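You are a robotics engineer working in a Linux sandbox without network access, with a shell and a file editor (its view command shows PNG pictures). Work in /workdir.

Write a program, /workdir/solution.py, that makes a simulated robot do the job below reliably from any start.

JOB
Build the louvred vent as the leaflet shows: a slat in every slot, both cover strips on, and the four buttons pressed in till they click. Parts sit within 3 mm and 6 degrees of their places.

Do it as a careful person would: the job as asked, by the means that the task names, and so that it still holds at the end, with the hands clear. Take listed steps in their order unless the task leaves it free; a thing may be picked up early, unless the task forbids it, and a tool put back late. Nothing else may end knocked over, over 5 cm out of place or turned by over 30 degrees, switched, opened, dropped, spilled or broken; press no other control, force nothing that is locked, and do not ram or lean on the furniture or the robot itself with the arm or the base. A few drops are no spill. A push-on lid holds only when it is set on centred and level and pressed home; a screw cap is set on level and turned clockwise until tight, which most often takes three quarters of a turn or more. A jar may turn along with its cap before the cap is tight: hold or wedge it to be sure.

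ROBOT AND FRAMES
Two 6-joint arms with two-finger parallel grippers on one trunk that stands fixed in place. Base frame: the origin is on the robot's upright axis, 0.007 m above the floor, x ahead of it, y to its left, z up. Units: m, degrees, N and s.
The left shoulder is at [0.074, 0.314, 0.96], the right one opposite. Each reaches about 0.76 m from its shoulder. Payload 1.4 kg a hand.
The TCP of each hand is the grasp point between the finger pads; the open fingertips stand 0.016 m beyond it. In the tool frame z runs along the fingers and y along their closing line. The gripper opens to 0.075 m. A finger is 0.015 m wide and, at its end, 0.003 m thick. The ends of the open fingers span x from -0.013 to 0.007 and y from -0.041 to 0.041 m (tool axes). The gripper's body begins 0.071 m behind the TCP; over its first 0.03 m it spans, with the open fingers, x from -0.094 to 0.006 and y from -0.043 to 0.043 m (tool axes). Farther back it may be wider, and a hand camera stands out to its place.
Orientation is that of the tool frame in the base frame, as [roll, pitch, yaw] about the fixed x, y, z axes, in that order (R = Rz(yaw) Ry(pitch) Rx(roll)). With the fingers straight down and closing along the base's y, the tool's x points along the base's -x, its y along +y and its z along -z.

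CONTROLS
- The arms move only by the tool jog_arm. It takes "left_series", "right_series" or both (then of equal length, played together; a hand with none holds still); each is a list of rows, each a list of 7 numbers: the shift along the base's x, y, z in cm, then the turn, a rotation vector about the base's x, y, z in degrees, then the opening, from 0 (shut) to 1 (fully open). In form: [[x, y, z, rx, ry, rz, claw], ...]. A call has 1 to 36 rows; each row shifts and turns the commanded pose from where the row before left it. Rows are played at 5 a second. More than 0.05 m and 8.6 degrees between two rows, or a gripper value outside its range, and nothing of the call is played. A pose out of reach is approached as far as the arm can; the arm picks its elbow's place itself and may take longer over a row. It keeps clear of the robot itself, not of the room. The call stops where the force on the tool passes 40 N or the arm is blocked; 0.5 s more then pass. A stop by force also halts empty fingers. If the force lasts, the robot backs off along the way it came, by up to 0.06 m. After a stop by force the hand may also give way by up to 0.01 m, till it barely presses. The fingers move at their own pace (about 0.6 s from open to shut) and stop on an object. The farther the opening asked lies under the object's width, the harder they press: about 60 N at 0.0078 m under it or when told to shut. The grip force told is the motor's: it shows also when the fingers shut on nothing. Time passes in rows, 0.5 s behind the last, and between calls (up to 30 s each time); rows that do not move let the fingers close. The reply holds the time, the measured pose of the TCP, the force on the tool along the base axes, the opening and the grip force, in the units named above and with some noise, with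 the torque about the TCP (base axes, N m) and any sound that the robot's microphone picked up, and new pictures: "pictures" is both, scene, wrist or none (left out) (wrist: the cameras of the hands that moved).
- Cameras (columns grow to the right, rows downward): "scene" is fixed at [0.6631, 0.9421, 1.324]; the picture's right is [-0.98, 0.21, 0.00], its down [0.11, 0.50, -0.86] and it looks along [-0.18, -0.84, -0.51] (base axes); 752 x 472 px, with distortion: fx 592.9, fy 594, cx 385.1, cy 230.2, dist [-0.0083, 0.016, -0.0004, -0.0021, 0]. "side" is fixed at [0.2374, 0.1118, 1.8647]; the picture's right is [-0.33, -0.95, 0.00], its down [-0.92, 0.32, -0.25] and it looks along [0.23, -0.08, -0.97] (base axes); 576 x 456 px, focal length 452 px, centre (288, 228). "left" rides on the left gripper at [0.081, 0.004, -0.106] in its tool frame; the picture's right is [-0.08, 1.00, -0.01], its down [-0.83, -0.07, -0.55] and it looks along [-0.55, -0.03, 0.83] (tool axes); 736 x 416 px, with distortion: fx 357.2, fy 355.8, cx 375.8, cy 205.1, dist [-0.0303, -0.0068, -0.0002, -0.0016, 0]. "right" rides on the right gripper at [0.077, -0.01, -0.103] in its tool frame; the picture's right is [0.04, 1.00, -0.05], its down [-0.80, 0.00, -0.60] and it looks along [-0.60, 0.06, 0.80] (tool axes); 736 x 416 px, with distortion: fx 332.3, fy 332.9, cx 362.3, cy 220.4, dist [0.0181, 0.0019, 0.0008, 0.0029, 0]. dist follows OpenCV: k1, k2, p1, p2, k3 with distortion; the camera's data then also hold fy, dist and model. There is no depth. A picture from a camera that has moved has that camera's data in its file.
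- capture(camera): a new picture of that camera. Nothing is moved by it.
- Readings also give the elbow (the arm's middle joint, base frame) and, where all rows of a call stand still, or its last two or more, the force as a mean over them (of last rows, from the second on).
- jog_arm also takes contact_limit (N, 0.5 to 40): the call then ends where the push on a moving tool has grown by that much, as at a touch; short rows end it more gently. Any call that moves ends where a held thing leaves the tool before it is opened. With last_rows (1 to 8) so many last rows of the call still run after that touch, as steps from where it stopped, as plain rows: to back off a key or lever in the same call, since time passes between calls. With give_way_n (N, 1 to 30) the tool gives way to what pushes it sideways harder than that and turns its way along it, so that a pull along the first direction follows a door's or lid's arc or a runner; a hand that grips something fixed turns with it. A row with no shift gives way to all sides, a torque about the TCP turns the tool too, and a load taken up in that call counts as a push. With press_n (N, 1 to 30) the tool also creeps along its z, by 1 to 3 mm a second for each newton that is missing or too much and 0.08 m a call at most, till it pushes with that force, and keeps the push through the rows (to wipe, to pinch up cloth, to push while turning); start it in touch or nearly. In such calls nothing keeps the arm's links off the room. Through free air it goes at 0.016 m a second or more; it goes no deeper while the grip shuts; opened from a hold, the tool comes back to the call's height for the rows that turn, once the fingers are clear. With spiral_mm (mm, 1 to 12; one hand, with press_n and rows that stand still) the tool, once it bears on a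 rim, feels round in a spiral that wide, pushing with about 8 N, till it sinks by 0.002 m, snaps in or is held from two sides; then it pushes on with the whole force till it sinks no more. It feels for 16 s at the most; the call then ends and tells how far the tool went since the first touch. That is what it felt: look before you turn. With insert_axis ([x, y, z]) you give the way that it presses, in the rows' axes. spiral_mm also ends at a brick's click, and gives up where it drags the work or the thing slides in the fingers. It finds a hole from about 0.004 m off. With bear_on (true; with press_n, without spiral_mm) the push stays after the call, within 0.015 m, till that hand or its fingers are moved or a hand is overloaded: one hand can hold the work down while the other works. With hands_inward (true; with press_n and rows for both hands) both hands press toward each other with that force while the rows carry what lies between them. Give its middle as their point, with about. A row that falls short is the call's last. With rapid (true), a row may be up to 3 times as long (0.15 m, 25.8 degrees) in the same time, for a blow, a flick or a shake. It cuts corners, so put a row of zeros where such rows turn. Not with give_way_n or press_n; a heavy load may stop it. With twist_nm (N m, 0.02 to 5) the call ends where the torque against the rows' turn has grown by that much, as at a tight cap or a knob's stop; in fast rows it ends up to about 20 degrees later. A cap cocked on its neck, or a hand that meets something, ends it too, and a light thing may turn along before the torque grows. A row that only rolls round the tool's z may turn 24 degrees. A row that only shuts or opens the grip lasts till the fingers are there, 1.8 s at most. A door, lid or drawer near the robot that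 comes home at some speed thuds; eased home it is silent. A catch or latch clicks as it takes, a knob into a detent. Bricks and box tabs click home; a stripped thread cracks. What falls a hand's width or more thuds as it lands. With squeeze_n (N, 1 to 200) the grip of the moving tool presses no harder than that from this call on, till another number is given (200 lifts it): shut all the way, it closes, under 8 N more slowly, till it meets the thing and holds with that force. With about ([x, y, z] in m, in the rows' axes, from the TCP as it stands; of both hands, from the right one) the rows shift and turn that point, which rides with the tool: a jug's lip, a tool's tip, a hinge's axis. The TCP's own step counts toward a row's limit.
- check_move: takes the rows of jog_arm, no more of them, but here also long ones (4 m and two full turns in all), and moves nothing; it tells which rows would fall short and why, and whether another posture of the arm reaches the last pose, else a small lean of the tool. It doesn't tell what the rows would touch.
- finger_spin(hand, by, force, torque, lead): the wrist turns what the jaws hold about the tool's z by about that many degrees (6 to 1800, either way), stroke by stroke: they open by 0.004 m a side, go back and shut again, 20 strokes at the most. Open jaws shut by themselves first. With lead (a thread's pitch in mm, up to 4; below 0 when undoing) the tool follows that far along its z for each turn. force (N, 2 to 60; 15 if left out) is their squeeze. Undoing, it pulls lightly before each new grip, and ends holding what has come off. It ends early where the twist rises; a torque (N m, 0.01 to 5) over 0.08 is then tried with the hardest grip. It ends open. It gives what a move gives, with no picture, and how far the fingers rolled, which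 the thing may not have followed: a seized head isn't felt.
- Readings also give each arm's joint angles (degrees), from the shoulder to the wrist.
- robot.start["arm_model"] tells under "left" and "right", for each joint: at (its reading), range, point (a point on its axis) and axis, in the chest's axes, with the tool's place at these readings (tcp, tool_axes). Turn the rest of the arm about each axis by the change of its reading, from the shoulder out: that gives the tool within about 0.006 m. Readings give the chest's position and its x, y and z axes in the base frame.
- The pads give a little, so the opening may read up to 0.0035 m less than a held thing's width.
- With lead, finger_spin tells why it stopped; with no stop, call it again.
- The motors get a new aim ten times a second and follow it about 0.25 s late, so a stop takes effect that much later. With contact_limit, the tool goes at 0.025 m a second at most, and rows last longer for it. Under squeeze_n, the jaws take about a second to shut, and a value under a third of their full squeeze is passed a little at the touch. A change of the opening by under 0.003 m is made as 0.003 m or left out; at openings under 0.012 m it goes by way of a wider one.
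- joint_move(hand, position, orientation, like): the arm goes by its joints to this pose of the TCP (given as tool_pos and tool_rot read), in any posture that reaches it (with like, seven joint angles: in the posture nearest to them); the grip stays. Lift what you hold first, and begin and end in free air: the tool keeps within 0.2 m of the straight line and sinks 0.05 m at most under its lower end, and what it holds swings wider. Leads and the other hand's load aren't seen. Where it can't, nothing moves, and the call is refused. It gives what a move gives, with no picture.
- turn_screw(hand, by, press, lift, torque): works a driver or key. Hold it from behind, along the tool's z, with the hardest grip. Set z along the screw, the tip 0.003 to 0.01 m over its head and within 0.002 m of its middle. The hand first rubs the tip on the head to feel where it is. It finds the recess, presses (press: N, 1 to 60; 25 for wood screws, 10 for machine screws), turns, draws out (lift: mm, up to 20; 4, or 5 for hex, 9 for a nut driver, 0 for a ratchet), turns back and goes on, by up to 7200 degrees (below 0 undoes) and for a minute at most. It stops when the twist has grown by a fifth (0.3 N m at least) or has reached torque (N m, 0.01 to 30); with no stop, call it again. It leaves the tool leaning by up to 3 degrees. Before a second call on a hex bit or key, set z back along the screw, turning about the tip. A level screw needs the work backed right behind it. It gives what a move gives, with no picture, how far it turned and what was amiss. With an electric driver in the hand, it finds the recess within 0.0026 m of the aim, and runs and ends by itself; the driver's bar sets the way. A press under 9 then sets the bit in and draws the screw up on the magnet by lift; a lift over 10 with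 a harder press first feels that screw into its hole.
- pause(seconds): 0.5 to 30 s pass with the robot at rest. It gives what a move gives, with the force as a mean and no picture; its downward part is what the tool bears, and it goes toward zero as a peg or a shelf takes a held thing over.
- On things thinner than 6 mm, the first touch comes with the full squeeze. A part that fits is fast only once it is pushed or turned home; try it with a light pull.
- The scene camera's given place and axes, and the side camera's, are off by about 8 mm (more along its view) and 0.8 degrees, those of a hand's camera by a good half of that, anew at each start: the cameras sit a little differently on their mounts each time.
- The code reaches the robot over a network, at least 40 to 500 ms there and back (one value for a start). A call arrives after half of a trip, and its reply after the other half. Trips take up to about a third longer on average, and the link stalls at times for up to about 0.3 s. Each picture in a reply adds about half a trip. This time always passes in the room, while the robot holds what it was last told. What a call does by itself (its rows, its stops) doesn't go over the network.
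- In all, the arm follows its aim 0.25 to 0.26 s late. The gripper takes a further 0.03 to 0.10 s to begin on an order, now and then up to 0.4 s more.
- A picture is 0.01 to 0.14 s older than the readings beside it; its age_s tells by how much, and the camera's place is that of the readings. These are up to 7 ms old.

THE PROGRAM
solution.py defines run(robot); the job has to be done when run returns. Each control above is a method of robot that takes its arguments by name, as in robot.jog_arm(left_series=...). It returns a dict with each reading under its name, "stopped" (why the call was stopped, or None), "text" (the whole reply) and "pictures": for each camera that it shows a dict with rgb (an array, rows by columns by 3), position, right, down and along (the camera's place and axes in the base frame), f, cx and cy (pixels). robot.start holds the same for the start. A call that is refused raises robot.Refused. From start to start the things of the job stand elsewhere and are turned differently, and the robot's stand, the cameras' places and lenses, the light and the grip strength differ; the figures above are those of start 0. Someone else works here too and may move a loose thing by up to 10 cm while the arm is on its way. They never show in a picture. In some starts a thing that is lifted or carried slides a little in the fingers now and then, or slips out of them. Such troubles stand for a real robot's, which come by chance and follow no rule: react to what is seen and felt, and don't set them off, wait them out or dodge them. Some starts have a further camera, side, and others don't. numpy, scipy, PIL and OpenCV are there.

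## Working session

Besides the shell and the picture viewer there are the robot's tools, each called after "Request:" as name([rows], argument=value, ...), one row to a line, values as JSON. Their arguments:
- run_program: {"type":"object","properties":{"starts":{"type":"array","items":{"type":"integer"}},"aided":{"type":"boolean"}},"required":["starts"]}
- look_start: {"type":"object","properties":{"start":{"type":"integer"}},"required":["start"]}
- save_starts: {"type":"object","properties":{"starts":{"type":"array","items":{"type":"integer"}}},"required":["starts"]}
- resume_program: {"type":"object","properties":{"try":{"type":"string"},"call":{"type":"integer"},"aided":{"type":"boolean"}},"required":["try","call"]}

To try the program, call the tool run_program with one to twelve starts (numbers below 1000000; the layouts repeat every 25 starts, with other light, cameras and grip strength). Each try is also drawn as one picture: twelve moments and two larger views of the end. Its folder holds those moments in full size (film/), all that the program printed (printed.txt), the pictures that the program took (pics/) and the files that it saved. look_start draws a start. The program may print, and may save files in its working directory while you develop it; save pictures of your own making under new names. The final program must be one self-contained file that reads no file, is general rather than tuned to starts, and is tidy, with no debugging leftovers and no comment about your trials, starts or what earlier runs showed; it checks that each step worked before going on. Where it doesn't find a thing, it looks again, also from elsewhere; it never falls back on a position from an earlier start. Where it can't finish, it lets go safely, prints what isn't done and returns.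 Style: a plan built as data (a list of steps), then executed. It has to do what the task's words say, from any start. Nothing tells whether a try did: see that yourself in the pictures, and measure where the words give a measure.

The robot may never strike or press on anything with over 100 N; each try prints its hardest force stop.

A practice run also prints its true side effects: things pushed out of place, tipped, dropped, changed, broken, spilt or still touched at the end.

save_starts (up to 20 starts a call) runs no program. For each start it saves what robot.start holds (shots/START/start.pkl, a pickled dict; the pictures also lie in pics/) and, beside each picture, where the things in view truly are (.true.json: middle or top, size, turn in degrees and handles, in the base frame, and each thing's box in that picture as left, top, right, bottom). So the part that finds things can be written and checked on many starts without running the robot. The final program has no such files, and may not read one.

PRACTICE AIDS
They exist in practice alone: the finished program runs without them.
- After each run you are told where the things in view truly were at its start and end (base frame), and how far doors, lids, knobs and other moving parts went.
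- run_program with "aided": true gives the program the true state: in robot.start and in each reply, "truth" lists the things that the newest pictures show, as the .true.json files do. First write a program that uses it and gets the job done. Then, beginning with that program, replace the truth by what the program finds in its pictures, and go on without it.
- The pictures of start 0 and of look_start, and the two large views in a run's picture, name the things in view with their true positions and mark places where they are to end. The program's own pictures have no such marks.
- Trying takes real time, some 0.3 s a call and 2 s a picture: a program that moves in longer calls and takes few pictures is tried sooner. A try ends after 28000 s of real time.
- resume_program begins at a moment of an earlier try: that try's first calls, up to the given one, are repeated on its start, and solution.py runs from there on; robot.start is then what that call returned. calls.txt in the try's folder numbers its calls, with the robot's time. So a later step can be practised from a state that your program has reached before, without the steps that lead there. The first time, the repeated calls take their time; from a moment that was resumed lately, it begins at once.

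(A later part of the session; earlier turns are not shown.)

```bash
cd /workdir && cat dev/src/a_head.py dev/src/b_solids.py dev/src/c_parts.py
```

```text
"""Builds the louvred vent: seven slats, two cover strips, four buttons.

All places are measured with the hand cameras by fitting solid models of the
parts to the edges in the pictures. The arms are soft, so every part is led
home by touch, with light pushes against the faces that guide it.
"""
import collections
import itertools
import re

import cv2
import numpy as np
from scipy.spatial import ConvexHull
from scipy.spatial.transform import Rotation

MM = 0.001
DEG = np.pi / 180
X, Y, Z = np.eye(3)


# ---------------------------------------------------------------- poses

def unit(v):
    return v / np.linalg.norm(v, axis=-1, keepdims=True)


def rot(vector):
    return cv2.Rodrigues(np.asarray(vector, float))[0]


def rotvec(matrix):
    axis = (matrix - matrix.T)[[2, 0, 1], [1, 2, 0]] / 2
    sine, cosine = np.linalg.norm(axis), (np.trace(matrix) - 1) / 2
    if cosine < -0.9:
        return Rotation.from_matrix(matrix).as_rotvec()
    return axis * np.arctan2(sine, cosine) / max(sine, 1e-12)


def squared(axes):
    """The rotation nearest to three rounded axes."""
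    return Rotation.from_matrix(np.array(axes).T).as_matrix()


def pose(position=(0, 0, 0), rotation=None):
    t = np.eye(4)
    t[:3, 3] = position
    if rotation is not None:
        t[:3, :3] = rotation
    return t


def inv(t):
    return pose(-t[:3, :3].T @ t[:3, 3], t[:3, :3].T)


def carry(t, points):
    return np.asarray(points, float) @ t[:3, :3].T + t[:3, 3]


def nudge(t, twist):
    """The pose shifted by twist[:3] and turned in place by twist[3:]."""
    return pose(t[:3, 3] + twist[:3], rot(twist[3:]) @ t[:3, :3])


def offset(t, origin):
    """The twist that nudges origin to t."""
    return np.r_[t[:3, 3] - origin[:3, 3], rotvec(t[:3, :3] @ origin[:3, :3].T)]


def cross_matrix(v):
    return np.array([[0, -v[2], v[1]], [v[2], 0, -v[0]], [-v[1], v[0], 0]])


def spread(shift_mm, turn_deg, axes=None):
    """Covariance of a twist from its deviations along and about three axes."""
    s = np.r_[np.ones(3) * shift_mm * MM, np.ones(3) * turn_deg * DEG]
    both = np.kron(np.eye(2), np.eye(3) if axes is None else axes)
    return both @ np.diag(s ** 2) @ both.T


# ---------------------------------------------------------------- solid models

NOTHING, BOARD, RED, COVER, PALE, BEECH, TABLE, HOLE, ROBOT, FINGER = range(10)


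class Solid:
    """A convex piece, given by its corners in mm."""

    def __init__(self, corners, material, rounded=False):
        self.corners = np.array(corners, float) * MM
        self.material = material
        self.middle = self.corners.mean(axis=0)
        self.radius = np.linalg.norm(self.corners - self.middle, axis=1).max()
        hull = ConvexHull(self.corners)
        _, first, face = np.unique(np.round(hull.equations, 5) + 0.0, axis=0,
                                   return_index=True, return_inverse=True)
        self.planes = hull.equations[first]
        self.edges = []
        for i, (simplex, neighbours) in enumerate(zip(hull.simplices, hull.neighbors)):
            for k, j in enumerate(neighbours):
                a, b = self.planes[face[i], :3], self.planes[face[j], :3]
                if i < j and a @ b < 0.99999:
                    outline_only = material == FINGER or rounded and a @ b > 0.6
                    self.edges.append((*self.corners[np.delete(simplex, k)], a, b, outline_only))


def box(xs, ys, zs, material):
    return Solid([(x, y, z) for x in xs for y in ys for z in zs], material)


def lathe(x, y, profile, material, sides=16):
    """A turned piece about an upright axis; profile lists (radius, height)."""
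    angles = np.arange(sides) * 2 * np.pi / sides
    return Solid([(x + r * np.cos(a), y + r * np.sin(a), z) for r, z in profile for a in angles],
                 material, rounded=True)


def hole(x, y, z, radius):
    return lathe(x, y, [(radius, z - 0.03), (radius, z + 0.03)], HOLE)


def clipped(polygon, *limits):
    """The part of a convex polygon where normal . point <= level for all limits."""
    for normal, level in limits:
        points, polygon = np.array(polygon, float), []
        for p, q in zip(points, np.roll(points, -1, axis=0)):
            a, b = p @ normal - level, q @ normal - level
            if a <= 0:
                polygon.append(p)
            if a * b < 0:
                polygon.append(p + (q - p) * a / (a - b))
    return polygon


def along_edges(solids, spacing):
    """Rows of: a point on an edge, the step to the next, the two faces' normals, outline only."""
    rows = []
    for solid in solids:
        for p, q, a, b, outline_only in solid.edges:
            count = max(1, int(round(np.linalg.norm(q - p) / spacing)))
            rows += [np.r_[p + (q - p) * (i + 0.5) / count, (q - p) / count, a, b, outline_only]
                     for i in range(count)]
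    return np.array(rows).reshape(-1, 13)


class Shape:
    """Solids that move together, with points along their edges."""

    def __init__(self, solids, spacing=2 * MM):
        self.solids = solids
        rows = along_edges([s for s in solids if s.material not in (ROBOT, TABLE)], spacing)
        self.points, self.steps, self.side_a, self.side_b = np.split(rows[:, :12], 4, axis=1)
        self.soft = rows[:, 12] > 0
        self.hard = [s for s in solids if s.material != HOLE]
        feelers = np.concatenate([s.corners for s in self.hard] + [along_edges(self.hard, 5 * MM)[:, :3]])
        self.feelers = feelers[np.unique(np.round(feelers / (2 * MM)), axis=0, return_index=True)[1]]
        self.middles = np.array([s.middle for s in self.hard])
        self.radii = np.array([s.radius for s in self.hard])


class Body:
    """A shape at a place; with a covariance, the fit may move it."""

    def __init__(self, shape, place=None, covariance=None):
        self.shape = shape
        self.place = np.eye(4) if place is None else place
        self.covariance = covariance


def cast(bodies, eye, rays):
    """First hits of unit rays: distance, material, normal and index of the body."""
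    count = len(rays)
    depth = np.full(count, 9.0)
    material = np.zeros(count, int)
    normal = np.zeros((count, 3))
    owner = np.full(count, -1)
    for index, body in enumerate(bodies):
        turn = body.place[:3, :3]
        origin, local = carry(inv(body.place), eye), rays @ turn
        for solid in body.shape.solids:
            towards = unit(solid.corners - origin)
            axis = unit(towards.mean(axis=0))
            cone = (towards @ axis).min()
            near = np.flatnonzero(local @ axis >= cone) if cone > 0 else np.arange(count)
            if not len(near):
                continue
            slope = local[near] @ solid.planes[:, :3].T + 1e-12
            t = -(solid.planes[:, :3] @ origin + solid.planes[:, 3]) / slope
            entries = np.where(slope < 0, t, -9)
            entry = entries.max(axis=1)
            hit = (entry <= np.where(slope > 0, t, 9).min(axis=1)) & (entry > 0) & (entry < depth[near])
            near = near[hit]
            depth[near], material[near], owner[near] = entry[hit], solid.material, index
            normal[near] = solid.planes[entries[hit].argmax(axis=1), :3] @ turn.T
    return depth, material, normal, owner



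def clearance(some, others, enough=0.03):
    """About how far two groups of bodies are apart; below zero they overlap."""
    for a, b in [(a, b) for a in some for b in others]:
        for probe, target in ((a, b), (b, a)):
            points = carry(inv(target.place) @ probe.place, probe.shape.feelers)
            shape = target.shape
            outside = np.maximum(points.min(axis=0) - shape.middles, shape.middles - points.max(axis=0))
            for i in np.flatnonzero(np.linalg.norm(np.maximum(outside, 0), axis=1) - shape.radii < enough):
                planes = shape.hard[i].planes
                enough = min(enough, (points @ planes[:, :3].T + planes[:, 3]).max(axis=1).min())
    return enough

# ---------------------------------------------------------------- the kit
# Sizes in mm. The jig's axes: origin on the board under the frame's middle,
# x along the slats away from the robot, y to the left, z up.

PIXEL_CENTRE = 0.5
FRAME_TOP = 41.8
TABLE_TOP = -7.0
SLOT_ANGLE = 49.5 * DEG
SLOT_DOWN = np.array([0, np.cos(SLOT_ANGLE), -np.sin(SLOT_ANGLE)])
SLOT_FACE = np.array([0, np.sin(SLOT_ANGLE), np.cos(SLOT_ANGLE)])
SLOT_MIDDLES = [np.array([0, 32.0 * k - 0.2, 22.7]) for k in range(-3, 4)]
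SLAT_SIZE = np.array([148.6, 6.4, 41.4])
STRIP_SIZE = np.array([29.8, 276.0, 9.6])
RAIL_X, PIN_Y, BUTTON_Y = 82.0, 55.0, 118.0
BUTTON_HEAD, BUTTON_STEM, BUTTON_TOP = 16.0, 20.0, 12.7
FINGERTIP = np.array([7.0, 0.0, 16.0])     # the fingers' front corner, in the tool's axes
SIGHT = np.array([-np.sin(18 * DEG), 0, np.cos(18 * DEG)])     # a hand camera's clearest line, in the tool's axes
FIELD = np.array([0.85, 0.47])


def frame_solids():
    face, down = SLOT_FACE[1:], SLOT_DOWN[1:]
    outline = [(-138, 0), (138, 0), (138, FRAME_TOP), (-138, FRAME_TOP)]
    walls = [middle[1:] @ face for middle in SLOT_MIDDLES] + [1e3]
    teeth = [clipped(outline, (face, walls[0] - 3.85))]
    for k, middle in enumerate(SLOT_MIDDLES):
        lower, upper = walls[k] - 3.85, walls[k] + 3.85
        lip = (upper - FRAME_TOP * face[1]) / face[0] + 2.3
        teeth.append(clipped(outline, (-face, -upper), (face, walls[k + 1] - 3.85), ((-1, 0), -lip)))
        teeth.append(clipped(outline, (face, upper), (-face, -lower), (-down, -(middle[1:] @ down + 21))))
    solids = []
    for s in (-1, 1):
        solids.append(box((s * 75.1, s * 95), (-138, 138), (0, FRAME_TOP), RED))
        solids.append(box((-67.1, 67.1), (s * 118.2, s * 138), (0, FRAME_TOP), RED))
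        solids += [Solid([(s * x, y, z) for x in (67.1, 75.1) for y, z in tooth], RED) for tooth in teeth]
        for t in (-1, 1):
            solids.append(hole(s * RAIL_X, t * BUTTON_Y, FRAME_TOP, 4.3))
            pin = [(3, FRAME_TOP), (3, FRAME_TOP + 5.3), (1.2, FRAME_TOP + 9.3)]
            solids.append(lathe(s * RAIL_X, t * PIN_Y, pin, BEECH, 12))
    return solids


def jig_solids():
    solids = [box((-170, 149.5), (-400, 400), (-0.2, 0), BOARD),
              box((-170, 149.5), (-400, 400), (TABLE_TOP, -0.2), TABLE),
              box((-220, 220), (-460, 460), (-40, TABLE_TOP), TABLE),
              box((-99.5, 79.5), (-366, -338.6), (0, 24), PALE)]
    for s in (-1, 1):
        solids += [box((s * 69.8, s * 107.5), (t * 112.8, t * 150.5), (0, 7.8), PALE) for t in (-1, 1)]
        solids.append(box((s * 43.1, s * 56.9), (167.5, 388.5), (0, 19.4), PALE))
        solids.append(box((s * 90 - 15, s * 90 - 5), (-295, -178), (0, 7.8), PALE))
    return solids


def strip_solids():
    x, y, z = STRIP_SIZE / 2
    return [box((-x, x), (-y, y), (-z, z), COVER)] + [
        hole(0, t * along, s * z, radius) for s in (-1, 1) for t in (-1, 1)
        for along, radius in ((BUTTON_Y, 4.55), (PIN_Y, 3.3))]


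def button_solids():
    """A button about the middle of its head's underside, stem down."""
    head = [(8, 0), (8, 6.5), (7.4, 9), (6, 11.2), (3.5, BUTTON_TOP)]
    stem = [(4, 0), (4, 3 - BUTTON_STEM), (3.3, 1 - BUTTON_STEM), (2, -BUTTON_STEM)]
    return [lathe(0, 0, head, BEECH, 20), lathe(0, 0, stem, BEECH, 12)]


def finger_solids(side, material, margin):
    """A finger of the shut gripper, in the tool's axes."""
    sections = [[(x + margin * dx, side * (y + margin * dy), z + margin * (z > 0))
                 for x, y, dx, dy in ((7, inner, 1, -1), (7, outer, 1, 1), (back, inner, -1, -1),
                                      (back, inner + thickness, -1, 1))]
                for z, inner, outer, back, thickness in ((16, 0, 2.7, -4.3, 1.5), (-11, 1.2, 7.6, -33.6, 1.5),
                                                         (-42, 0.5, 20.5, -62, 1.5), (-72, 0, 28, -94, 20))]
    return [Solid(a + b, material) for a, b in zip(sections, sections[1:])]


def palm_solids():
    camera = [(x, y, z) for x, z in ((101, -92), (60, -118), (114, -113), (76, -141)) for y in (-26, 26)]
    return [box((-96, 8), (-45, 45), (-135, -69), ROBOT), box((-80, -8), (-36, 36), (-260, -135), ROBOT),
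            box((0, 76), (-22, 22), (-160, -122), ROBOT), Solid(camera, ROBOT)]


FRAME = Shape(frame_solids())
JIG = Shape(jig_solids())
BACKDROP = Shape([box((215, 400), (-250, 250), (-40, 20), TABLE), box((260, 400), (-250, 250), (20, 300), TABLE)])
SLAT = Shape([box(*np.outer(SLAT_SIZE / 2, (-1, 1)), PALE)])
STRIP = Shape(strip_solids())
BUTTON = Shape(button_solids(), 1 * MM)
PALM = Shape(palm_solids())
JAWS = [Shape(finger_solids(side, ROBOT, 1.0)) for side in (-1, 1)]
FINGERTIPS = [Shape(finger_solids(side, FINGER, 0.0)[:2]) for side in (-1, 1)]
FINGER_ROOTS = Shape([box((-100, 12), (-90, 90), (-80, -36), ROBOT)])


RACK_PLACES = [pose(np.array([0, 182.2 + 32 * k, 26.8]) * MM) for k in range(7)]
BLOCK_PLACES = [pose(np.array([x, -352.3, 24]) * MM) for x in (-85, -35, 15, 65)]
STRIP_STORE = np.array([0, -240, 13]) * MM
SLOT_PLACES = [pose(middle * MM, np.c_[X, SLOT_FACE, -SLOT_DOWN]) for middle in SLOT_MIDDLES]
STRIP_PLACES = [pose(np.array([x, 0, FRAME_TOP + STRIP_SIZE[2] / 2]) * MM) for x in (RAIL_X, -RAIL_X)]
BUTTON_PLACES = [pose(np.array([x, y, FRAME_TOP + STRIP_SIZE[2]]) * MM)
                 for x in (RAIL_X, -RAIL_X) for y in (BUTTON_Y, -BUTTON_Y)]
HALF_TURNS = [np.eye(4)] + [pose(rotation=rot(axis * np.pi)) for axis in (X, Y, Z)]


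class Kind:
    """A kind of loose part and its seats in the vent, with beads (x, y, z, radius) that fill it.

    Turned by lying it has its length along x; tilts says how far it may pitch and roll from there.
    """

    def __init__(self, name, shape, size, seats, tint, beads, lying, tilts):
        self.name, self.shape, self.size, self.seats, self.tint = name, shape, np.array(size) * MM, seats, tint
        self.beads, self.lying, self.tilts = np.array(beads) * MM, rot(lying * np.pi / 2), np.radians(tilts)

    def apart(self, one, other):
        """How far the part's points move from one place to another; a turn that changes nothing doesn't count."""
        if self.shape is BUTTON:
            return np.linalg.norm(carry(one, self.beads[-4:, :3]) - carry(other, self.beads[-4:, :3]), axis=1).max()
        corners = self.shape.solids[0].corners
        return min(np.linalg.norm(carry(one @ turn, corners) - carry(other, corners), axis=1).max()
                   for turn in HALF_TURNS)


def beads_in(size):
    radius = size.min() / 2
    return [(*middle, radius) for middle in itertools.product(
        *(np.linspace(radius - side / 2, side / 2 - radius, int(np.ceil(side / 10))) for side in size))]


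BUTTON_BEADS = [(x, y, 4, 4) for x in (-3, 3) for y in (-3, 3)] + [(0, 0, z, 4) for z in (9, -4, -10, -16)]
SLATS = Kind("slat", SLAT, SLAT_SIZE, SLOT_PLACES, PALE, beads_in(SLAT_SIZE), X, (15, 50))
STRIPS = Kind("strip", STRIP, STRIP_SIZE, STRIP_PLACES, RED, beads_in(STRIP_SIZE), Z, (8, 20))
BUTTONS = Kind("button", BUTTON, [BUTTON_HEAD] * 3, BUTTON_PLACES, PALE, BUTTON_BEADS, Y, (60, 1))


def gripper(tool, gap, fingers=JAWS):
    return [Body(shape, tool @ pose(Y * side * gap / 2)) for side, shape in zip((-1, 1), fingers)] + [Body(PALM, tool)]
```

```bash
cd /workdir && cat dev/src/d_vision.py dev/src/d_wsearch.py
```

```text
# ---------------------------------------------------------------- pictures

BOLD_REACH = 22     # a wider search heeds only the outlines of frame and board


# Usual look of each material: log brightness, log red/green, log green/blue.
LOOKS = np.array([[0.5, 0.2, 0.2], [0.0, 0.2, 0.08], [0.28, 0.55, 0.08], [0.28, 0.52, 0.1], [0.77, 0.16, 0.2],
                  [0.85, 0.26, 0.24], [0.85, 0.19, 0.28], [-0.6, 0.4, 0.08], [0.0, 0.1, 0.05], [-0.4, 0.05, -0.05]])
SCATTER = np.array([0.5, 0.11, 0.12])


def looks_of(rgb):
    r, g, b = np.moveaxis(np.asarray(rgb, np.float32) + 6, -1, 0)
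    return np.stack([np.log(r + g + b), np.log(r / g), np.log(g / b)], axis=-1)


def camera_pose(picture):
    return pose(picture["position"], squared([picture["right"], picture["down"], picture["along"]]))


class Palette:
    """How the materials look to one camera; it learns that from the views that were fitted."""

    def __init__(self):
        self.looks, self.doubt = LOOKS.copy(), np.zeros_like(LOOKS)
        self.doubt[[NOTHING, ROBOT]] = 0.25, 0.15, 0.15
        self.doubt[[RED, COVER, BEECH, TABLE, HOLE]] = 0.0, 0.03, 0.1
        self.samples = {material: [] for material in (RED, COVER, PALE, BEECH, TABLE)}

    def learn(self, view, bodies):
        pixels = view.grid(5).reshape(-1, 2)
        _, material, normal, _ = view.trace(bodies, view.rays(pixels))
        looks, material = looks_of(view.colours(pixels)), material * (normal[:, 2] > 0.5)
        if np.sum(material == BOARD) < 200:
            return
        board = np.median(looks[material == BOARD], axis=0)
        for each, samples in self.samples.items():
            if np.sum(material == each) > 20:
                samples.append(np.median(looks[material == each], axis=0) - board)
                self.looks[each], self.doubt[each] = LOOKS[BOARD] + np.median(samples, axis=0), 0.0


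class View:
    """A picture, the place of its camera, and the robot's parts that hide some of it."""

    def __init__(self, picture, palette, place, covariance=None, screens=()):
        self.palette = palette
        self.image = cv2.GaussianBlur(picture["rgb"].astype(np.float32), (0, 0), 0.6)
        self.focal = np.array([picture["f"], picture.get("fy", picture["f"])])
        self.centre = np.array([picture["cx"], picture["cy"]]) - PIXEL_CENTRE
        self.dist = np.array(picture.get("dist", np.zeros(5)), float)
        self.size = np.array(self.image.shape[1::-1])
        self.place, self.covariance = place, covariance
        self.screens = list(screens)

    def project(self, points):
        """Pixels of points; those behind or far beside the camera land outside."""
        local = (np.asarray(points) - self.place[:3, 3]) @ self.place[:3, :3]
        x, y = np.moveaxis(np.clip(local[..., :2] / np.maximum(local[..., 2:], 1e-4), -1.5, 1.5), -1, 0)
        k1, k2, p1, p2, k3 = self.dist
        r = np.minimum(x * x + y * y, 2.0)
        gain = 1 + r * (k1 + r * (k2 + r * k3))
        bent = np.stack([x * gain + 2 * p1 * x * y + p2 * (r + 2 * x * x),
                         y * gain + p1 * (r + 2 * y * y) + 2 * p2 * x * y], axis=-1)
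        return np.where(local[..., 2:] > 0.01, bent * self.focal + self.centre, -1e3)

    def rays(self, pixels):
        flat = (np.asarray(pixels, float).reshape(-1, 1, 2) - self.centre) / self.focal
        flat = cv2.undistortPoints(flat, np.eye(3), self.dist)[:, 0]
        return unit(np.c_[flat, np.ones(len(flat))]) @ self.place[:3, :3].T

    def inside(self, pixels, margin=3):
        return np.all((pixels >= margin) & (pixels <= self.size - 1 - margin), axis=-1)

    def colours(self, pixels):
        grid = np.asarray(pixels, np.float32)
        flat = grid.reshape(len(grid), -1, 2)
        seen = cv2.remap(self.image, flat, None, cv2.INTER_LINEAR, borderMode=cv2.BORDER_REPLICATE)
        return seen.reshape(grid.shape[:-1] + (3,))

    def trace(self, bodies, rays):
        screens = [Body(s.shape, self.place @ s.place) for s in self.screens]
        return cast(list(bodies) + screens, self.place[:3, 3], rays)

    def grid(self, step):
        return np.stack(np.meshgrid(*(np.arange(0, n, step) + (step - 1) / 2 for n in self.size)), axis=-1)

    def expected(self, bodies, step=4):
        """Pictures of the material that each pixel should show, and of its distance."""
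        grid = self.grid(step)
        depth, material, _, _ = self.trace(bodies, self.rays(grid))
        return [np.kron(v.reshape(grid.shape[:2]), np.ones((step, step), int))[:self.size[1], :self.size[0]]
                for v in (material, depth)]


class Edges:
    """The models' edges that a view should show, and the steps of colour found across them."""

    def __init__(self, view, bodies, reach):
        self.view, self.reach = view, reach
        eye = view.place[:3, 3]
        parts = [self.facing(view, body, index) for index, body in enumerate(bodies)]
        local, points, across, owner = (np.concatenate(p) for p in zip(*parts))
        self.count = len(points)
        if not self.count:
            return
        pixels = view.project(points)
        probes = np.concatenate([pixels + across * s for s in (-1.0, 1.0, -3.0, 3.0)])
        rays = np.concatenate([unit(points - eye), view.rays(probes)])
        depth, material, normal, _ = (a.reshape((5, len(points)) + a.shape[1:])
                                      for a in view.trace(bodies, rays))
        distance = np.linalg.norm(points - eye, axis=1)
        clear = (depth[0] > distance - 0.5 * MM) & np.all((material != ROBOT) | (depth > distance), axis=0)
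        differs = (material[1] != material[2]) | (np.sum(normal[1] * normal[2], axis=1) < 0.75)
        plain = (material[1] == material[3]) & (material[2] == material[4])
        keep = clear & differs & plain
        if reach > BOLD_REACH:
            keep &= (material[1] != material[2]) & ~np.isin(material[1:3], (PALE, BEECH, HOLE)).any(axis=0)
        self.local, self.owner, self.across = local[keep], owner[keep], across[keep]
        self.pixels, self.materials = pixels[keep], material[1:3, keep]
        self.count = int(keep.sum())
        if self.count:
            self.search()

    @staticmethod
    def facing(view, body, index):
        shape = body.shape
        sight = carry(inv(body.place), view.place[:3, 3]) - shape.points
        a, b = np.sum(sight * shape.side_a, axis=1) > 0, np.sum(sight * shape.side_b, axis=1) > 0
        front = np.flatnonzero(np.where(shape.soft, a != b, a | b))
        pixels = view.project(carry(body.place, shape.points[front]))
        step = view.project(carry(body.place, (shape.points + shape.steps)[front])) - pixels
        length = np.linalg.norm(step, axis=1)
        keep = view.inside(pixels, 5) & (front * 0.618034 % 1 < length / 4) & (length < 100)
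        local = shape.points[front[keep]]
        across = step[keep, ::-1] * [-1, 1] / length[keep, None]
        return local, carry(body.place, local), across, np.full(len(local), index)

    def search(self):
        """Scores every offset across each edge by how well its step of colour fits."""
        steps = np.arange(-self.reach - 3, self.reach + 4)
        line = self.pixels[:, None] + steps[:, None] * self.across[:, None]
        along = 1.3 * self.across[:, None, ::-1] * [1, -1]
        profile = sum(self.view.colours(line + along * t) for t in (-1, 0, 1)) / 3
        slope = np.linalg.norm(profile[:, 2:] - profile[:, :-2], axis=2)[:, 1:-1]
        before, here, after = slope[:, :-2], slope[:, 1:-1], slope[:, 2:]
        one, other = (profile[:, :-6] + profile[:, 1:-5]) / 2, (profile[:, 6:] + profile[:, 5:-1]) / 2
        change = looks_of(other) - looks_of(one)
        palette, alike = self.view.palette, self.materials[0] == self.materials[1]
        wanted = np.diff(palette.looks[self.materials], axis=0)[0][:, None]
        doubt = (palette.doubt[self.materials].sum(axis=0) + np.outer(alike, [0.5, 0, 0]))[:, None]
        misfit = (change - wanted) / (SCATTER + 0.25 * np.abs(wanted) + doubt)
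        contrast = here / (0.05 * (one + other).mean(axis=2) + 4)
        score = np.exp(-0.5 * np.sum(misfit ** 2, axis=2)) * contrast ** 2 / (1 + contrast ** 2)
        score *= (here >= before) & (here > after) & self.view.inside(line[:, 3:-3], 1)
        score *= np.where(alike, 0.6, 1.0)[:, None]
        fine = 0.5 * (before - after) / np.minimum(before - 2 * here + after, -1e-6)
        best = np.argsort(-score, axis=1)[:, :5]
        self.profile = score
        self.scores = np.take_along_axis(score, best, axis=1)
        self.offsets = np.take_along_axis(steps[3:-3] + np.clip(fine, -0.5, 0.5), best, axis=1)

    def compare(self, bodies, sigma):
        """Weights, pixel errors, and the pixel motion for a shift of each edge point."""
        view = self.view
        points = np.empty_like(self.local)
        for index, body in enumerate(bodies):
            mine = self.owner == index
            points[mine] = carry(body.place, self.local[mine])
        moved = np.sum((view.project(points) - self.pixels) * self.across, axis=1)
        errors = self.offsets - moved[:, None]
        belief = self.scores * np.exp(-0.5 * (errors / sigma) ** 2)
        total = belief.sum(axis=1)
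        error = np.sum(belief * errors, axis=1) / (total + 1e-9)
        local = (points - view.place[:3, 3]) @ view.place[:3, :3]
        side = self.across * view.focal / local[:, 2:]
        motion = np.c_[side, -np.sum(side * local[:, :2], axis=1) / local[:, 2]] @ view.place[:3, :3].T
        return total / (total + 0.12), error, points, motion


class Fit:
    """Moves the views and bodies that have a covariance until the edges agree."""

    def __init__(self, views, bodies, reaches=(10, 5, 3), priors=None):
        self.views, self.bodies = views, bodies
        self.free = [v for v in views + bodies if v.covariance is not None]
        self.priors = priors or [v.place for v in self.free]
        for reach in reaches:
            self.edges = [e for e in (Edges(view, bodies, reach) for view in views) if e.count]
            for sigma in np.geomspace(reach * 0.5, max(0.7, reach * 0.15), 7):
                self.step(sigma)

    def step(self, sigma):
        size = 6 * len(self.free)
        normal, pull = np.zeros((size, size)), np.zeros(size)
        for edges in self.edges:
            weight, error, points, motion = edges.compare(self.bodies, sigma)
            rows = np.zeros((edges.count, size))
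            for i, item in enumerate(self.free):
                sign = -1.0 if item is edges.view else (
                    (edges.owner == self.bodies.index(item))[:, None] if item in self.bodies else 0.0)
                rows[:, 6 * i:6 * i + 6] = sign * np.c_[motion, np.cross(points - item.place[:3, 3], motion)]
            weight = weight / (1.5 + 0.4 * sigma) ** 2
            normal += rows.T @ (rows * weight[:, None])
            pull += rows.T @ (weight * error)
        self.information = normal.copy()
        for i, (item, prior) in enumerate(zip(self.free, self.priors)):
            part = slice(6 * i, 6 * i + 6)
            firmness = np.linalg.inv(item.covariance)
            normal[part, part] += firmness
            pull[part] += firmness @ offset(prior, item.place)
        self.covariance = np.linalg.inv(normal)
        for item, twist in zip(self.free, (self.covariance @ pull).reshape(-1, 6)):
            item.place = nudge(item.place, twist)

    def uncertainty(self, item):
        i = 6 * self.free.index(item)
        return self.covariance[i:i + 6, i:i + 6]

    def support(self, body=None, view=None):
        """How many edge points should show, and the share of them that was found."""
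        found = [np.zeros(0)]
        for edges in self.edges:
            if view in (None, edges.view):
                weight = edges.compare(self.bodies, 1.0)[0]
                found.append(weight if body is None else weight[edges.owner == self.bodies.index(body)])
        found = np.concatenate(found)
        return len(found), found.sum() / max(1, len(found))


def best_fit(views, bodies, reaches, tries, plenty=1.0):
    """The best of fits begun from scattered guesses; it stops early at a support of plenty."""
    free = [item for item in views + bodies if item.covariance is not None]
    priors = [item.place for item in free]
    chance, best = np.random.default_rng(0), None
    for attempt in range(tries):
        for item, prior in zip(free, priors):
            item.place = nudge(prior, chance.multivariate_normal(np.zeros(6), item.covariance) * (attempt > 0))
        fit = Fit(views, bodies, reaches, priors)
        merit = np.mean([fit.support(item if item in bodies else None, item if item in views else None)[1]
                         for item in [b for b in bodies if b in free] or views])
        if best is None or merit > best[0]:
            best = merit, fit, [item.place for item in free]
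        if merit >= plenty:
            break
    for item, place in zip(free, best[2]):
        item.place = place
    return best[1]


def sample(view, image, points, places):
    """An image's values at the points, for each of many places of them; NaN outside it."""
    world = np.einsum("pij,nj->pni", places[:, :3, :3], points) + places[:, None, :3, 3]
    pixels = view.project(world).astype(np.float32)
    return cv2.remap(image, pixels, None, cv2.INTER_NEAREST, borderValue=(np.nan,) * 4)


def level_places(xs, ys, z, yaws):
    return np.array([pose((x, y, z), turn) for turn in (rot(Z * yaw * DEG) for yaw in yaws) for x in xs for y in ys])


def guess_jig(view):
    """Likely places of the jig: a red frame on a dark board on a light table."""
    def ring(x, y, z, count):
        s = np.linspace(-1, 1, count)
        return [(a * x, b * y, z) for t in s for a, b in ((t, -1), (t, 1), (-1, t), (1, t))]

    frame = ring(84, 128, FRAME_TOP, 12)
    board = [(x, y, 0) for x in (-150, -125, 130) for y in np.linspace(-140, 380, 12)] + ring(20, 50, 0, 3)
    table = [(x - 10, y, z) for x, y, z in ring(182, 422, -10, 10)]
    wanted = np.repeat(LOOKS[[RED, BOARD, TABLE], :2], [len(frame), len(board), len(table)], axis=0)
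    image = looks_of(cv2.GaussianBlur(view.image, (0, 0), 2))[..., :2].copy()
    image[view.expected([])[0] == ROBOT] = np.nan
    places = level_places(np.arange(0.42, 0.7, 0.012), np.arange(-0.3, 0.3, 0.012), 0.75, np.arange(-24, 25, 3))
    seen = sample(view, image, np.array(frame + board + table) * MM, places)
    shown = np.isfinite(seen)
    count = shown.sum(axis=1, keepdims=True) + 1e-6
    a, b = (np.where(shown, v - np.where(shown, v, 0).sum(axis=1, keepdims=True) / count, 0) for v in (seen, wanted))
    match = (a * b).sum(axis=1) / np.sqrt((a * a).sum(axis=1) * (b * b).sum(axis=1) + 1e-6)
    marks = np.c_[places[:, :3, 3], 0.1 * places[:, :3, 0]]
    return places[best_apart(marks, match @ [0.4, 0.6] * count[:, 0, 0] ** 0.3, 5, 0.018)]


# ---------------------------------------------------------------- searching for loose parts

VOXEL = 4 * MM
SEARCHED = np.array([[-0.24, -0.5, -0.008], [0.24, 0.5, 0.08]])
TINTS = np.array([NOTHING, BOARD, RED, RED, PALE, PALE, PALE, BOARD, NOTHING, NOTHING])


def tints_seen(view, expected):
    """Each pixel's tint: dark board, red wood or light wood."""
    looks, palette = looks_of(cv2.GaussianBlur(view.image, (0, 0), 1.0)), view.palette
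    board = expected == BOARD
    if board.any():
        looks = looks - np.median(looks[board], axis=0) + LOOKS[BOARD]
    materials = [BOARD, RED, COVER, PALE, BEECH, TABLE]
    misfits = [np.sum(((looks - palette.looks[m]) / (SCATTER * (0.7, 1, 1) + palette.doubt[m])) ** 2, axis=-1)
               for m in materials]
    return TINTS[materials][np.argmin(misfits, axis=0)]


def evidence(view, bodies, tint, points):
    """For each point: above zero if the view shows the tint there unexpectedly, below if another."""
    expected, depth = view.expected(bodies)
    explained = cv2.dilate(np.isin(TINTS[expected], (tint, NOTHING)).astype(np.uint8), np.ones((5, 5))) > 0
    votes = np.where(tints_seen(view, expected) == tint, np.where(explained, 0.1, 1.0), -1.5)
    pixels = view.project(points)
    shown = np.flatnonzero(view.inside(pixels))
    columns, rows = np.rint(pixels[shown]).astype(int).T
    result = np.zeros(len(points))
    result[shown] = votes[rows, columns] * (np.linalg.norm(points[shown] - view.place[:3, 3], axis=1) < depth[rows, columns])
    return result


def guess_places(views, bodies, kind, count=4):
    """Places where a part could rest on the known bodies and explain what the views show, best first."""
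    axes = [np.arange(low, high, VOXEL) for low, high in SEARCHED.T]
    grid = np.stack(np.meshgrid(*axes, indexing="ij"), axis=-1)
    field = sum(evidence(view, bodies, kind.tint, grid.reshape(-1, 3)) for view in views).reshape(grid.shape[:3])
    sky = Z * 8.0
    rays = unit(grid[:, :, 0].reshape(-1, 3) - sky)
    ground = np.maximum(8.0 + cast(bodies, sky, rays)[0] * rays[:, 2], TABLE_TOP * MM).reshape(grid.shape[:2])

    def rest(trials):
        """Lowers each trial (x, y, yaw, pitch, roll) until it touches; gives scores, heights and rotations."""
        turns = Rotation.from_euler("ZYX", trials[:, 2:]).as_matrix() @ kind.lying
        beads = np.einsum("pij,nj->pni", turns, kind.beads[:, :3]) + np.c_[trials[:, :2], np.zeros(len(trials))][:, None]
        i, j = (np.clip(np.rint((beads[..., n] - axes[n][0]) / VOXEL).astype(int), 0, len(axes[n]) - 1) for n in (0, 1))
        heights = (ground[i, j] + kind.beads[:, 3] - beads[..., 2]).max(axis=1)
        k = np.clip(np.rint((beads[..., 2] + heights[:, None] - axes[2][0]) / VOXEL).astype(int), 0, len(axes[2]) - 1)
        return field[i, j, k].mean(axis=1) - 25 * (heights - ground[i, j].mean(axis=1)), heights, turns

    chance = np.random.default_rng(0)
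    low = (grid[..., 2] > ground[..., None]) & (grid[..., 2] < ground[..., None] + 0.035)
    appeal = np.maximum(field * low, 0).max(axis=2).ravel() ** 2 + 1e-9
    seeds = grid[:, :, 0, :2].reshape(-1, 2)[chance.choice(len(appeal), 20000, p=appeal / appeal.sum())]
    trials = np.c_[seeds, chance.uniform(-np.pi, np.pi, len(seeds)),
                   chance.normal(0, kind.tilts, (len(seeds), 2)) * (chance.random((len(seeds), 2)) < 0.4)]
    for size in (1.0, 0.7, 0.5, 0.3, 0.2, 0.1):
        trials = trials[best_apart(trials[:, :2], rest(trials)[0], 12, 0.03, 25)]
        jitter = chance.normal(0, 1, (12, len(trials), 5)) * (chance.random((12, len(trials), 5)) < 0.5)
        trials = np.r_[trials, (trials + jitter * size * [0.012, 0.012, 0.12, *kind.tilts / 2]).reshape(-1, 5)]
    scores, heights, turns = rest(trials)
    return [(scores[i], pose((*trials[i, :2], heights[i]), turns[i])) for i in best_apart(trials[:, :2], scores, count, 0.015)]


def best_apart(marks, scores, count, apart, each=1):
    """Indices of the best few in each of the best neighbourhoods."""
    left, chosen = np.argsort(-scores), []
    while len(left) and count:
        near = np.linalg.norm(marks[left] - marks[left[0]], axis=1) < apart
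        chosen, left, count = chosen + list(left[near][:each]), left[~near], count - 1
    return chosen
```

```bash
cd /workdir && cat dev/src/e_arm.py dev/src/f_hands.py
```

```text
# ---------------------------------------------------------------- arms

JOINTS = [0, 1, 3, 4, 5, 6]
FULL_GAP = 0.075
SLACK = np.array([0.15, 0.42, 0.3, 0.3, 0.22, 0.22]) * DEG     # how far friction holds a joint back
STIFFNESS = np.array([80.0, 80.0, 80.0, 10.0, 10.0, 10.0])     # N m per radian
PLAY = 0.16 * DEG
DOWN = np.diag([-1.0, 1.0, -1.0])


def pointing(yaw=0.0, pitch=0.0):
    """The tool pointing down, then pitched forward and turned left (degrees)."""
    return rot(Z * yaw * DEG) @ rot(-Y * pitch * DEG) @ DOWN


class Arm:
    """One arm's kinematics in the base frame, its readings, and what it was last told."""

    def __init__(self, name, start):
        self.name, self.side = name, 1 if name == "left" else -1
        model = start["arm_model"][name]
        chest = pose(start["chest position"], squared(start["chest axes"]))
        self.rest = np.radians(model["at"])[JOINTS]
        self.limits = np.radians(model["range"])[JOINTS].T
        self.limits[0, 2] = 20 * DEG     # a straighter elbow follows its aim poorly
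        self.points = carry(chest, np.array(model["point"])[JOINTS])
        self.axes = unit(np.array(model["axis"])[JOINTS]) @ chest[:3, :3].T
        self.rest_tool = chest @ pose(model["tcp"], squared(model["tool_axes"]))
        self.joints, self.play = self.rest, np.zeros(6)
        self.read(start)
        self.aim, self.trim = self.joints.copy(), np.zeros(6)
        self.claw = min(1.0, self.gap / FULL_GAP)

    def read(self, reply):
        turn = Rotation.from_euler("xyz", reply[self.name + "_tool_rot"], degrees=True).as_matrix()
        self.reading = pose(reply[self.name + "_tool_pos"], turn)
        joints = self.solve(self.reading, np.radians(reply[self.name + "_joint angles"])[JOINTS], (-9, 9))[0]
        self.play = np.clip(self.play + (joints - self.joints) / PLAY, -1, 1)
        self.joints = joints
        self.gap = reply[self.name + "_finger_gap"]

    def chain(self, joints):
        """The tool's pose, and a point and the direction of each joint's axis."""
        turn, shift, points, axes = np.eye(3), np.zeros(3), [], []
        for point, axis, angle in zip(self.points, self.axes, joints - self.rest):
            points.append(turn @ point + shift)
            axes.append(turn @ axis)
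            turn = turn @ rot(axis * angle)
            shift = points[-1] - turn @ point
        return pose(shift, turn) @ self.rest_tool, np.array(points), np.array(axes)

    def forward(self, joints):
        return self.chain(joints)[0]

    def jacobian(self, joints):
        tool, points, axes = self.chain(joints)
        return tool, np.c_[np.cross(axes, tool[:3, 3] - points), axes].T

    def weights(self, joints):
        """Roughly the torque that the arm's weight puts on each joint."""
        tool, points, axes = self.chain(joints)
        places = np.array([(points[1] + points[2]) / 2, (points[2] + points[3]) / 2, points[3], points[4],
                           points[5], carry(tool, [-0.04, 0, -0.1])])
        borne = np.array([1.2, 1.2, 0.45, 0.4, 0.4, 0.6]) * (np.array([1, 2, 2, 3, 4, 5]) >= np.arange(6)[:, None])
        levers = borne @ places - borne.sum(axis=1)[:, None] * points
        return 9.81 * np.sum(np.cross(levers, -Z) * axes, axis=1)

    def solve(self, tool, joints, limits):
        """The joints within the limits that come nearest to a pose, and by how much they miss it."""
        scale = np.array([1, 1, 1, 0.2, 0.2, 0.2])
        for _ in range(30):
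            here, jacobian = self.jacobian(joints)
            error = offset(tool, here) * scale
            if np.linalg.norm(error) < 1e-5:
                break
            jacobian = jacobian * scale[:, None]
            for _ in range(2):
                step = np.linalg.solve(jacobian.T @ jacobian + 1e-5 * np.eye(6), jacobian.T @ error)
                jacobian = jacobian * np.where(step < 0, joints > limits[0], joints < limits[1])
            before, joints = joints, np.clip(joints + step * min(1, 0.5 / (np.abs(step).max() + 1e-12)), *limits)
            if np.abs(joints - before).max() < 1e-4 and np.linalg.norm(error) > 1e-3:
                break
        return joints, np.linalg.norm(error)

    def posture_toward(self, point):
        """A relaxed posture from which to solve for poses near a point."""
        reach = point - self.points[0]
        return np.array([np.arctan2(reach[1], reach[0]), 45 * DEG, 70 * DEG, 45 * DEG, 90 * DEG, 0])

    def aim_for(self, joints, before):
        """Where to aim, coming from before, for friction to leave the arm at these joints."""
        return joints + self.trim + SLACK * np.tanh((joints - before) / (0.12 * DEG))

    def rows_to(self, joints, pace):
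        """Rows that lead the aim to these joints, starting and ending gently."""
        joints = np.clip(joints, self.limits[0] - [0, 0, 5 * DEG, 0, 0, 0], self.limits[1])
        marks = [self.forward(self.aim + (joints - self.aim) * s) for s in np.linspace(0, 1, 7)]
        moves = np.array([offset(b, a) for a, b in zip(marks, marks[1:])])
        need = 6 * max(np.linalg.norm(moves[:, :3], axis=1).max() / (0.04 * pace),
                       np.linalg.norm(moves[:, 3:], axis=1).max() / (7.5 * DEG * pace))
        count = int(np.ceil(need + 1e-9))
        shares = np.ones(count) if count < 3 else np.r_[0.35, 0.7, np.ones(count - 2), 0.65, 0.3]
        marks = [self.forward(self.aim + (joints - self.aim) * s) for s in np.r_[0, np.cumsum(shares) / shares.sum()]]
        self.aim = joints
        return [np.r_[offset(b, a) * np.repeat([100, 1 / DEG], 3), self.claw].tolist()
                for a, b in zip(marks, marks[1:])]

    def still(self, count=1):
        return [[0.0] * 6 + [self.claw]] * count


# ---------------------------------------------------------------- calibration
# A hand's errors, in rows of six: joint offsets, sag per N m, backlash, and its camera's twist about the TCP.

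TWIST_UNITS = np.repeat([MM, DEG], 3)
USUAL_ERRORS = np.array([[0, 0, 0, 1.3, 0, 0], [0, 0.04, 0.01, 0.35, 0.35, 0],
                         [-0.16, -0.05, -0.02, -0.02, -0.08, -0.06], [0, 0, 0, 0, 0, 0]]) * DEG
ERROR_RANGES = np.vstack([np.array([[1.2, 1, 1, 2.5, 2, 4], [0.001, 0.04, 0.03, 0.3, 0.3, 0.001],
                                    [0.07, 0.07, 0.07, 0.1, 0.1, 0.1]]) * DEG,
                          np.repeat([0.6, 0.4], 3) * TWIST_UNITS])
JIG_RANGES = np.array([300, 300, 100, 0.6, 0.6, 30]) * TWIST_UNITS
UNMODELLED = spread(0.45, 0.12)


class Hand(Arm):
    """An arm with its camera, the errors of its readings, and the part it holds."""

    def __init__(self, name, start):
        super().__init__(name, start)
        self.errors = USUAL_ERRORS.copy()
        self.palette = Palette()
        self.mount = self.find_mount(start["pictures"][name])
        self.part, self.grip, self.width = None, None, 0.0
        self.adrift = True

    def find_mount(self, picture):
        """Where the camera sits on the tool, from the fingertips' outline in its picture."""
        told = inv(self.reading) @ camera_pose(picture)
        view = View(picture, self.palette, told, spread(4, 0.4), [Body(FINGER_ROOTS, inv(told))])
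        best_fit([view], gripper(np.eye(4), self.gap, FINGERTIPS)[:2], (20, 10, 4), tries=5)
        return view.place

    def loads(self, joints, play):
        return np.array([np.ones(6), self.weights(joints), play])

    def error_at(self, joints, play):
        return np.sum(self.errors[:3] * self.loads(joints, play), axis=0)

    def camera_on_tool(self):
        return nudge(np.eye(4), self.errors[3]) @ self.mount


class Calibration:
    """The jig's place and both hands' errors, fitted to all that the cameras have seen."""

    def __init__(self, hands):
        self.hands = hands
        self.jig = np.eye(4)
        self.sightings = []
        self.firmness = 1 / np.r_[JIG_RANGES, np.tile(ERROR_RANGES.ravel(), len(hands))] ** 2
        self.covariance = np.diag(1 / self.firmness)

    def knows(self, hand):
        return any(sighting[0] is hand for sighting in self.sightings)

    def tool(self, hand, joints=None):
        """Where the tool truly is, in the jig's axes."""
        joints = hand.joints if joints is None else joints
        return inv(self.jig) @ hand.forward(joints + hand.error_at(joints, hand.play))

    def joints_for(self, hand, tool, margin, near=None):
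        """The readings, a margin inside their limits, that bring the tool nearest to a pose; and its miss."""
        goal = self.jig @ tool
        joints = hand.posture_toward(goal[:3, 3]) if near is None else near
        for _ in range(2):
            error = hand.error_at(joints, hand.play)
            limits = hand.limits + [np.maximum(error + margin, 0), np.minimum(error - margin, 0)]
            true, miss = hand.solve(goal, joints + error, limits)
            joints = true - error
            if miss > 0.01:
                break
        return joints, miss

    def camera(self, hand, joints, loads):
        """The camera's pose in the jig's axes, and how it moves with each unknown."""
        tool, points, axes = hand.chain(joints + np.sum(hand.errors[:3] * loads, axis=0))
        camera = tool @ hand.camera_on_tool()

        def swing(origin, turn):
            return np.block([[turn, -cross_matrix(camera[:3, 3] - origin) @ turn], [np.zeros((3, 3)), turn]])

        by_joint = np.c_[np.cross(axes, camera[:3, 3] - points), axes].T
        rates = np.zeros((6, len(self.firmness)))
        first = 6 + 24 * self.hands.index(hand)
        rates[:, :6] = -swing(self.jig[:3, 3], np.eye(3))
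        rates[:, first:first + 24] = np.hstack([by_joint * load for load in loads] + [swing(tool[:3, 3], tool[:3, :3])])
        return inv(self.jig) @ camera, np.kron(np.eye(2), self.jig[:3, :3].T) @ rates

    def expect(self, hand):
        """Where the hand's camera should be now, and the covariance of that."""
        camera, rates = self.camera(hand, hand.joints, hand.loads(hand.joints, hand.play))
        return camera, rates @ self.covariance @ rates.T + UNMODELLED

    def add(self, hand, seen, covariance):
        if not self.sightings:
            self.jig = self.expect(hand)[0] @ inv(seen)
        self.sightings.append((hand, hand.joints, hand.loads(hand.joints, hand.play), seen,
                               np.linalg.inv(covariance + UNMODELLED)))
        for trust in (1e3, 100, 20) if len(self.sightings) < 20 else (60, 20):
            self.refit(trust)

    def refit(self, trust):
        tilt = np.cross(Z, self.jig[:3, 2])
        strain = np.r_[0, 0, 0, tilt, np.ravel([hand.errors - USUAL_ERRORS for hand in self.hands])]
        normal, pull = np.diag(self.firmness), -self.firmness * strain
        for hand, joints, loads, seen, weight in self.sightings:
            camera, rates = self.camera(hand, joints, loads)
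            error = offset(seen, camera)
            weight = weight / (1 + error @ weight @ error / trust)
            normal += rates.T @ weight @ rates
            pull += rates.T @ weight @ error
        self.covariance = np.linalg.inv(normal)
        step = self.covariance @ pull
        self.jig = nudge(self.jig, step[:6])
        for hand, change in zip(self.hands, step[6:].reshape(-1, 4, 6)):
            hand.errors += change
```

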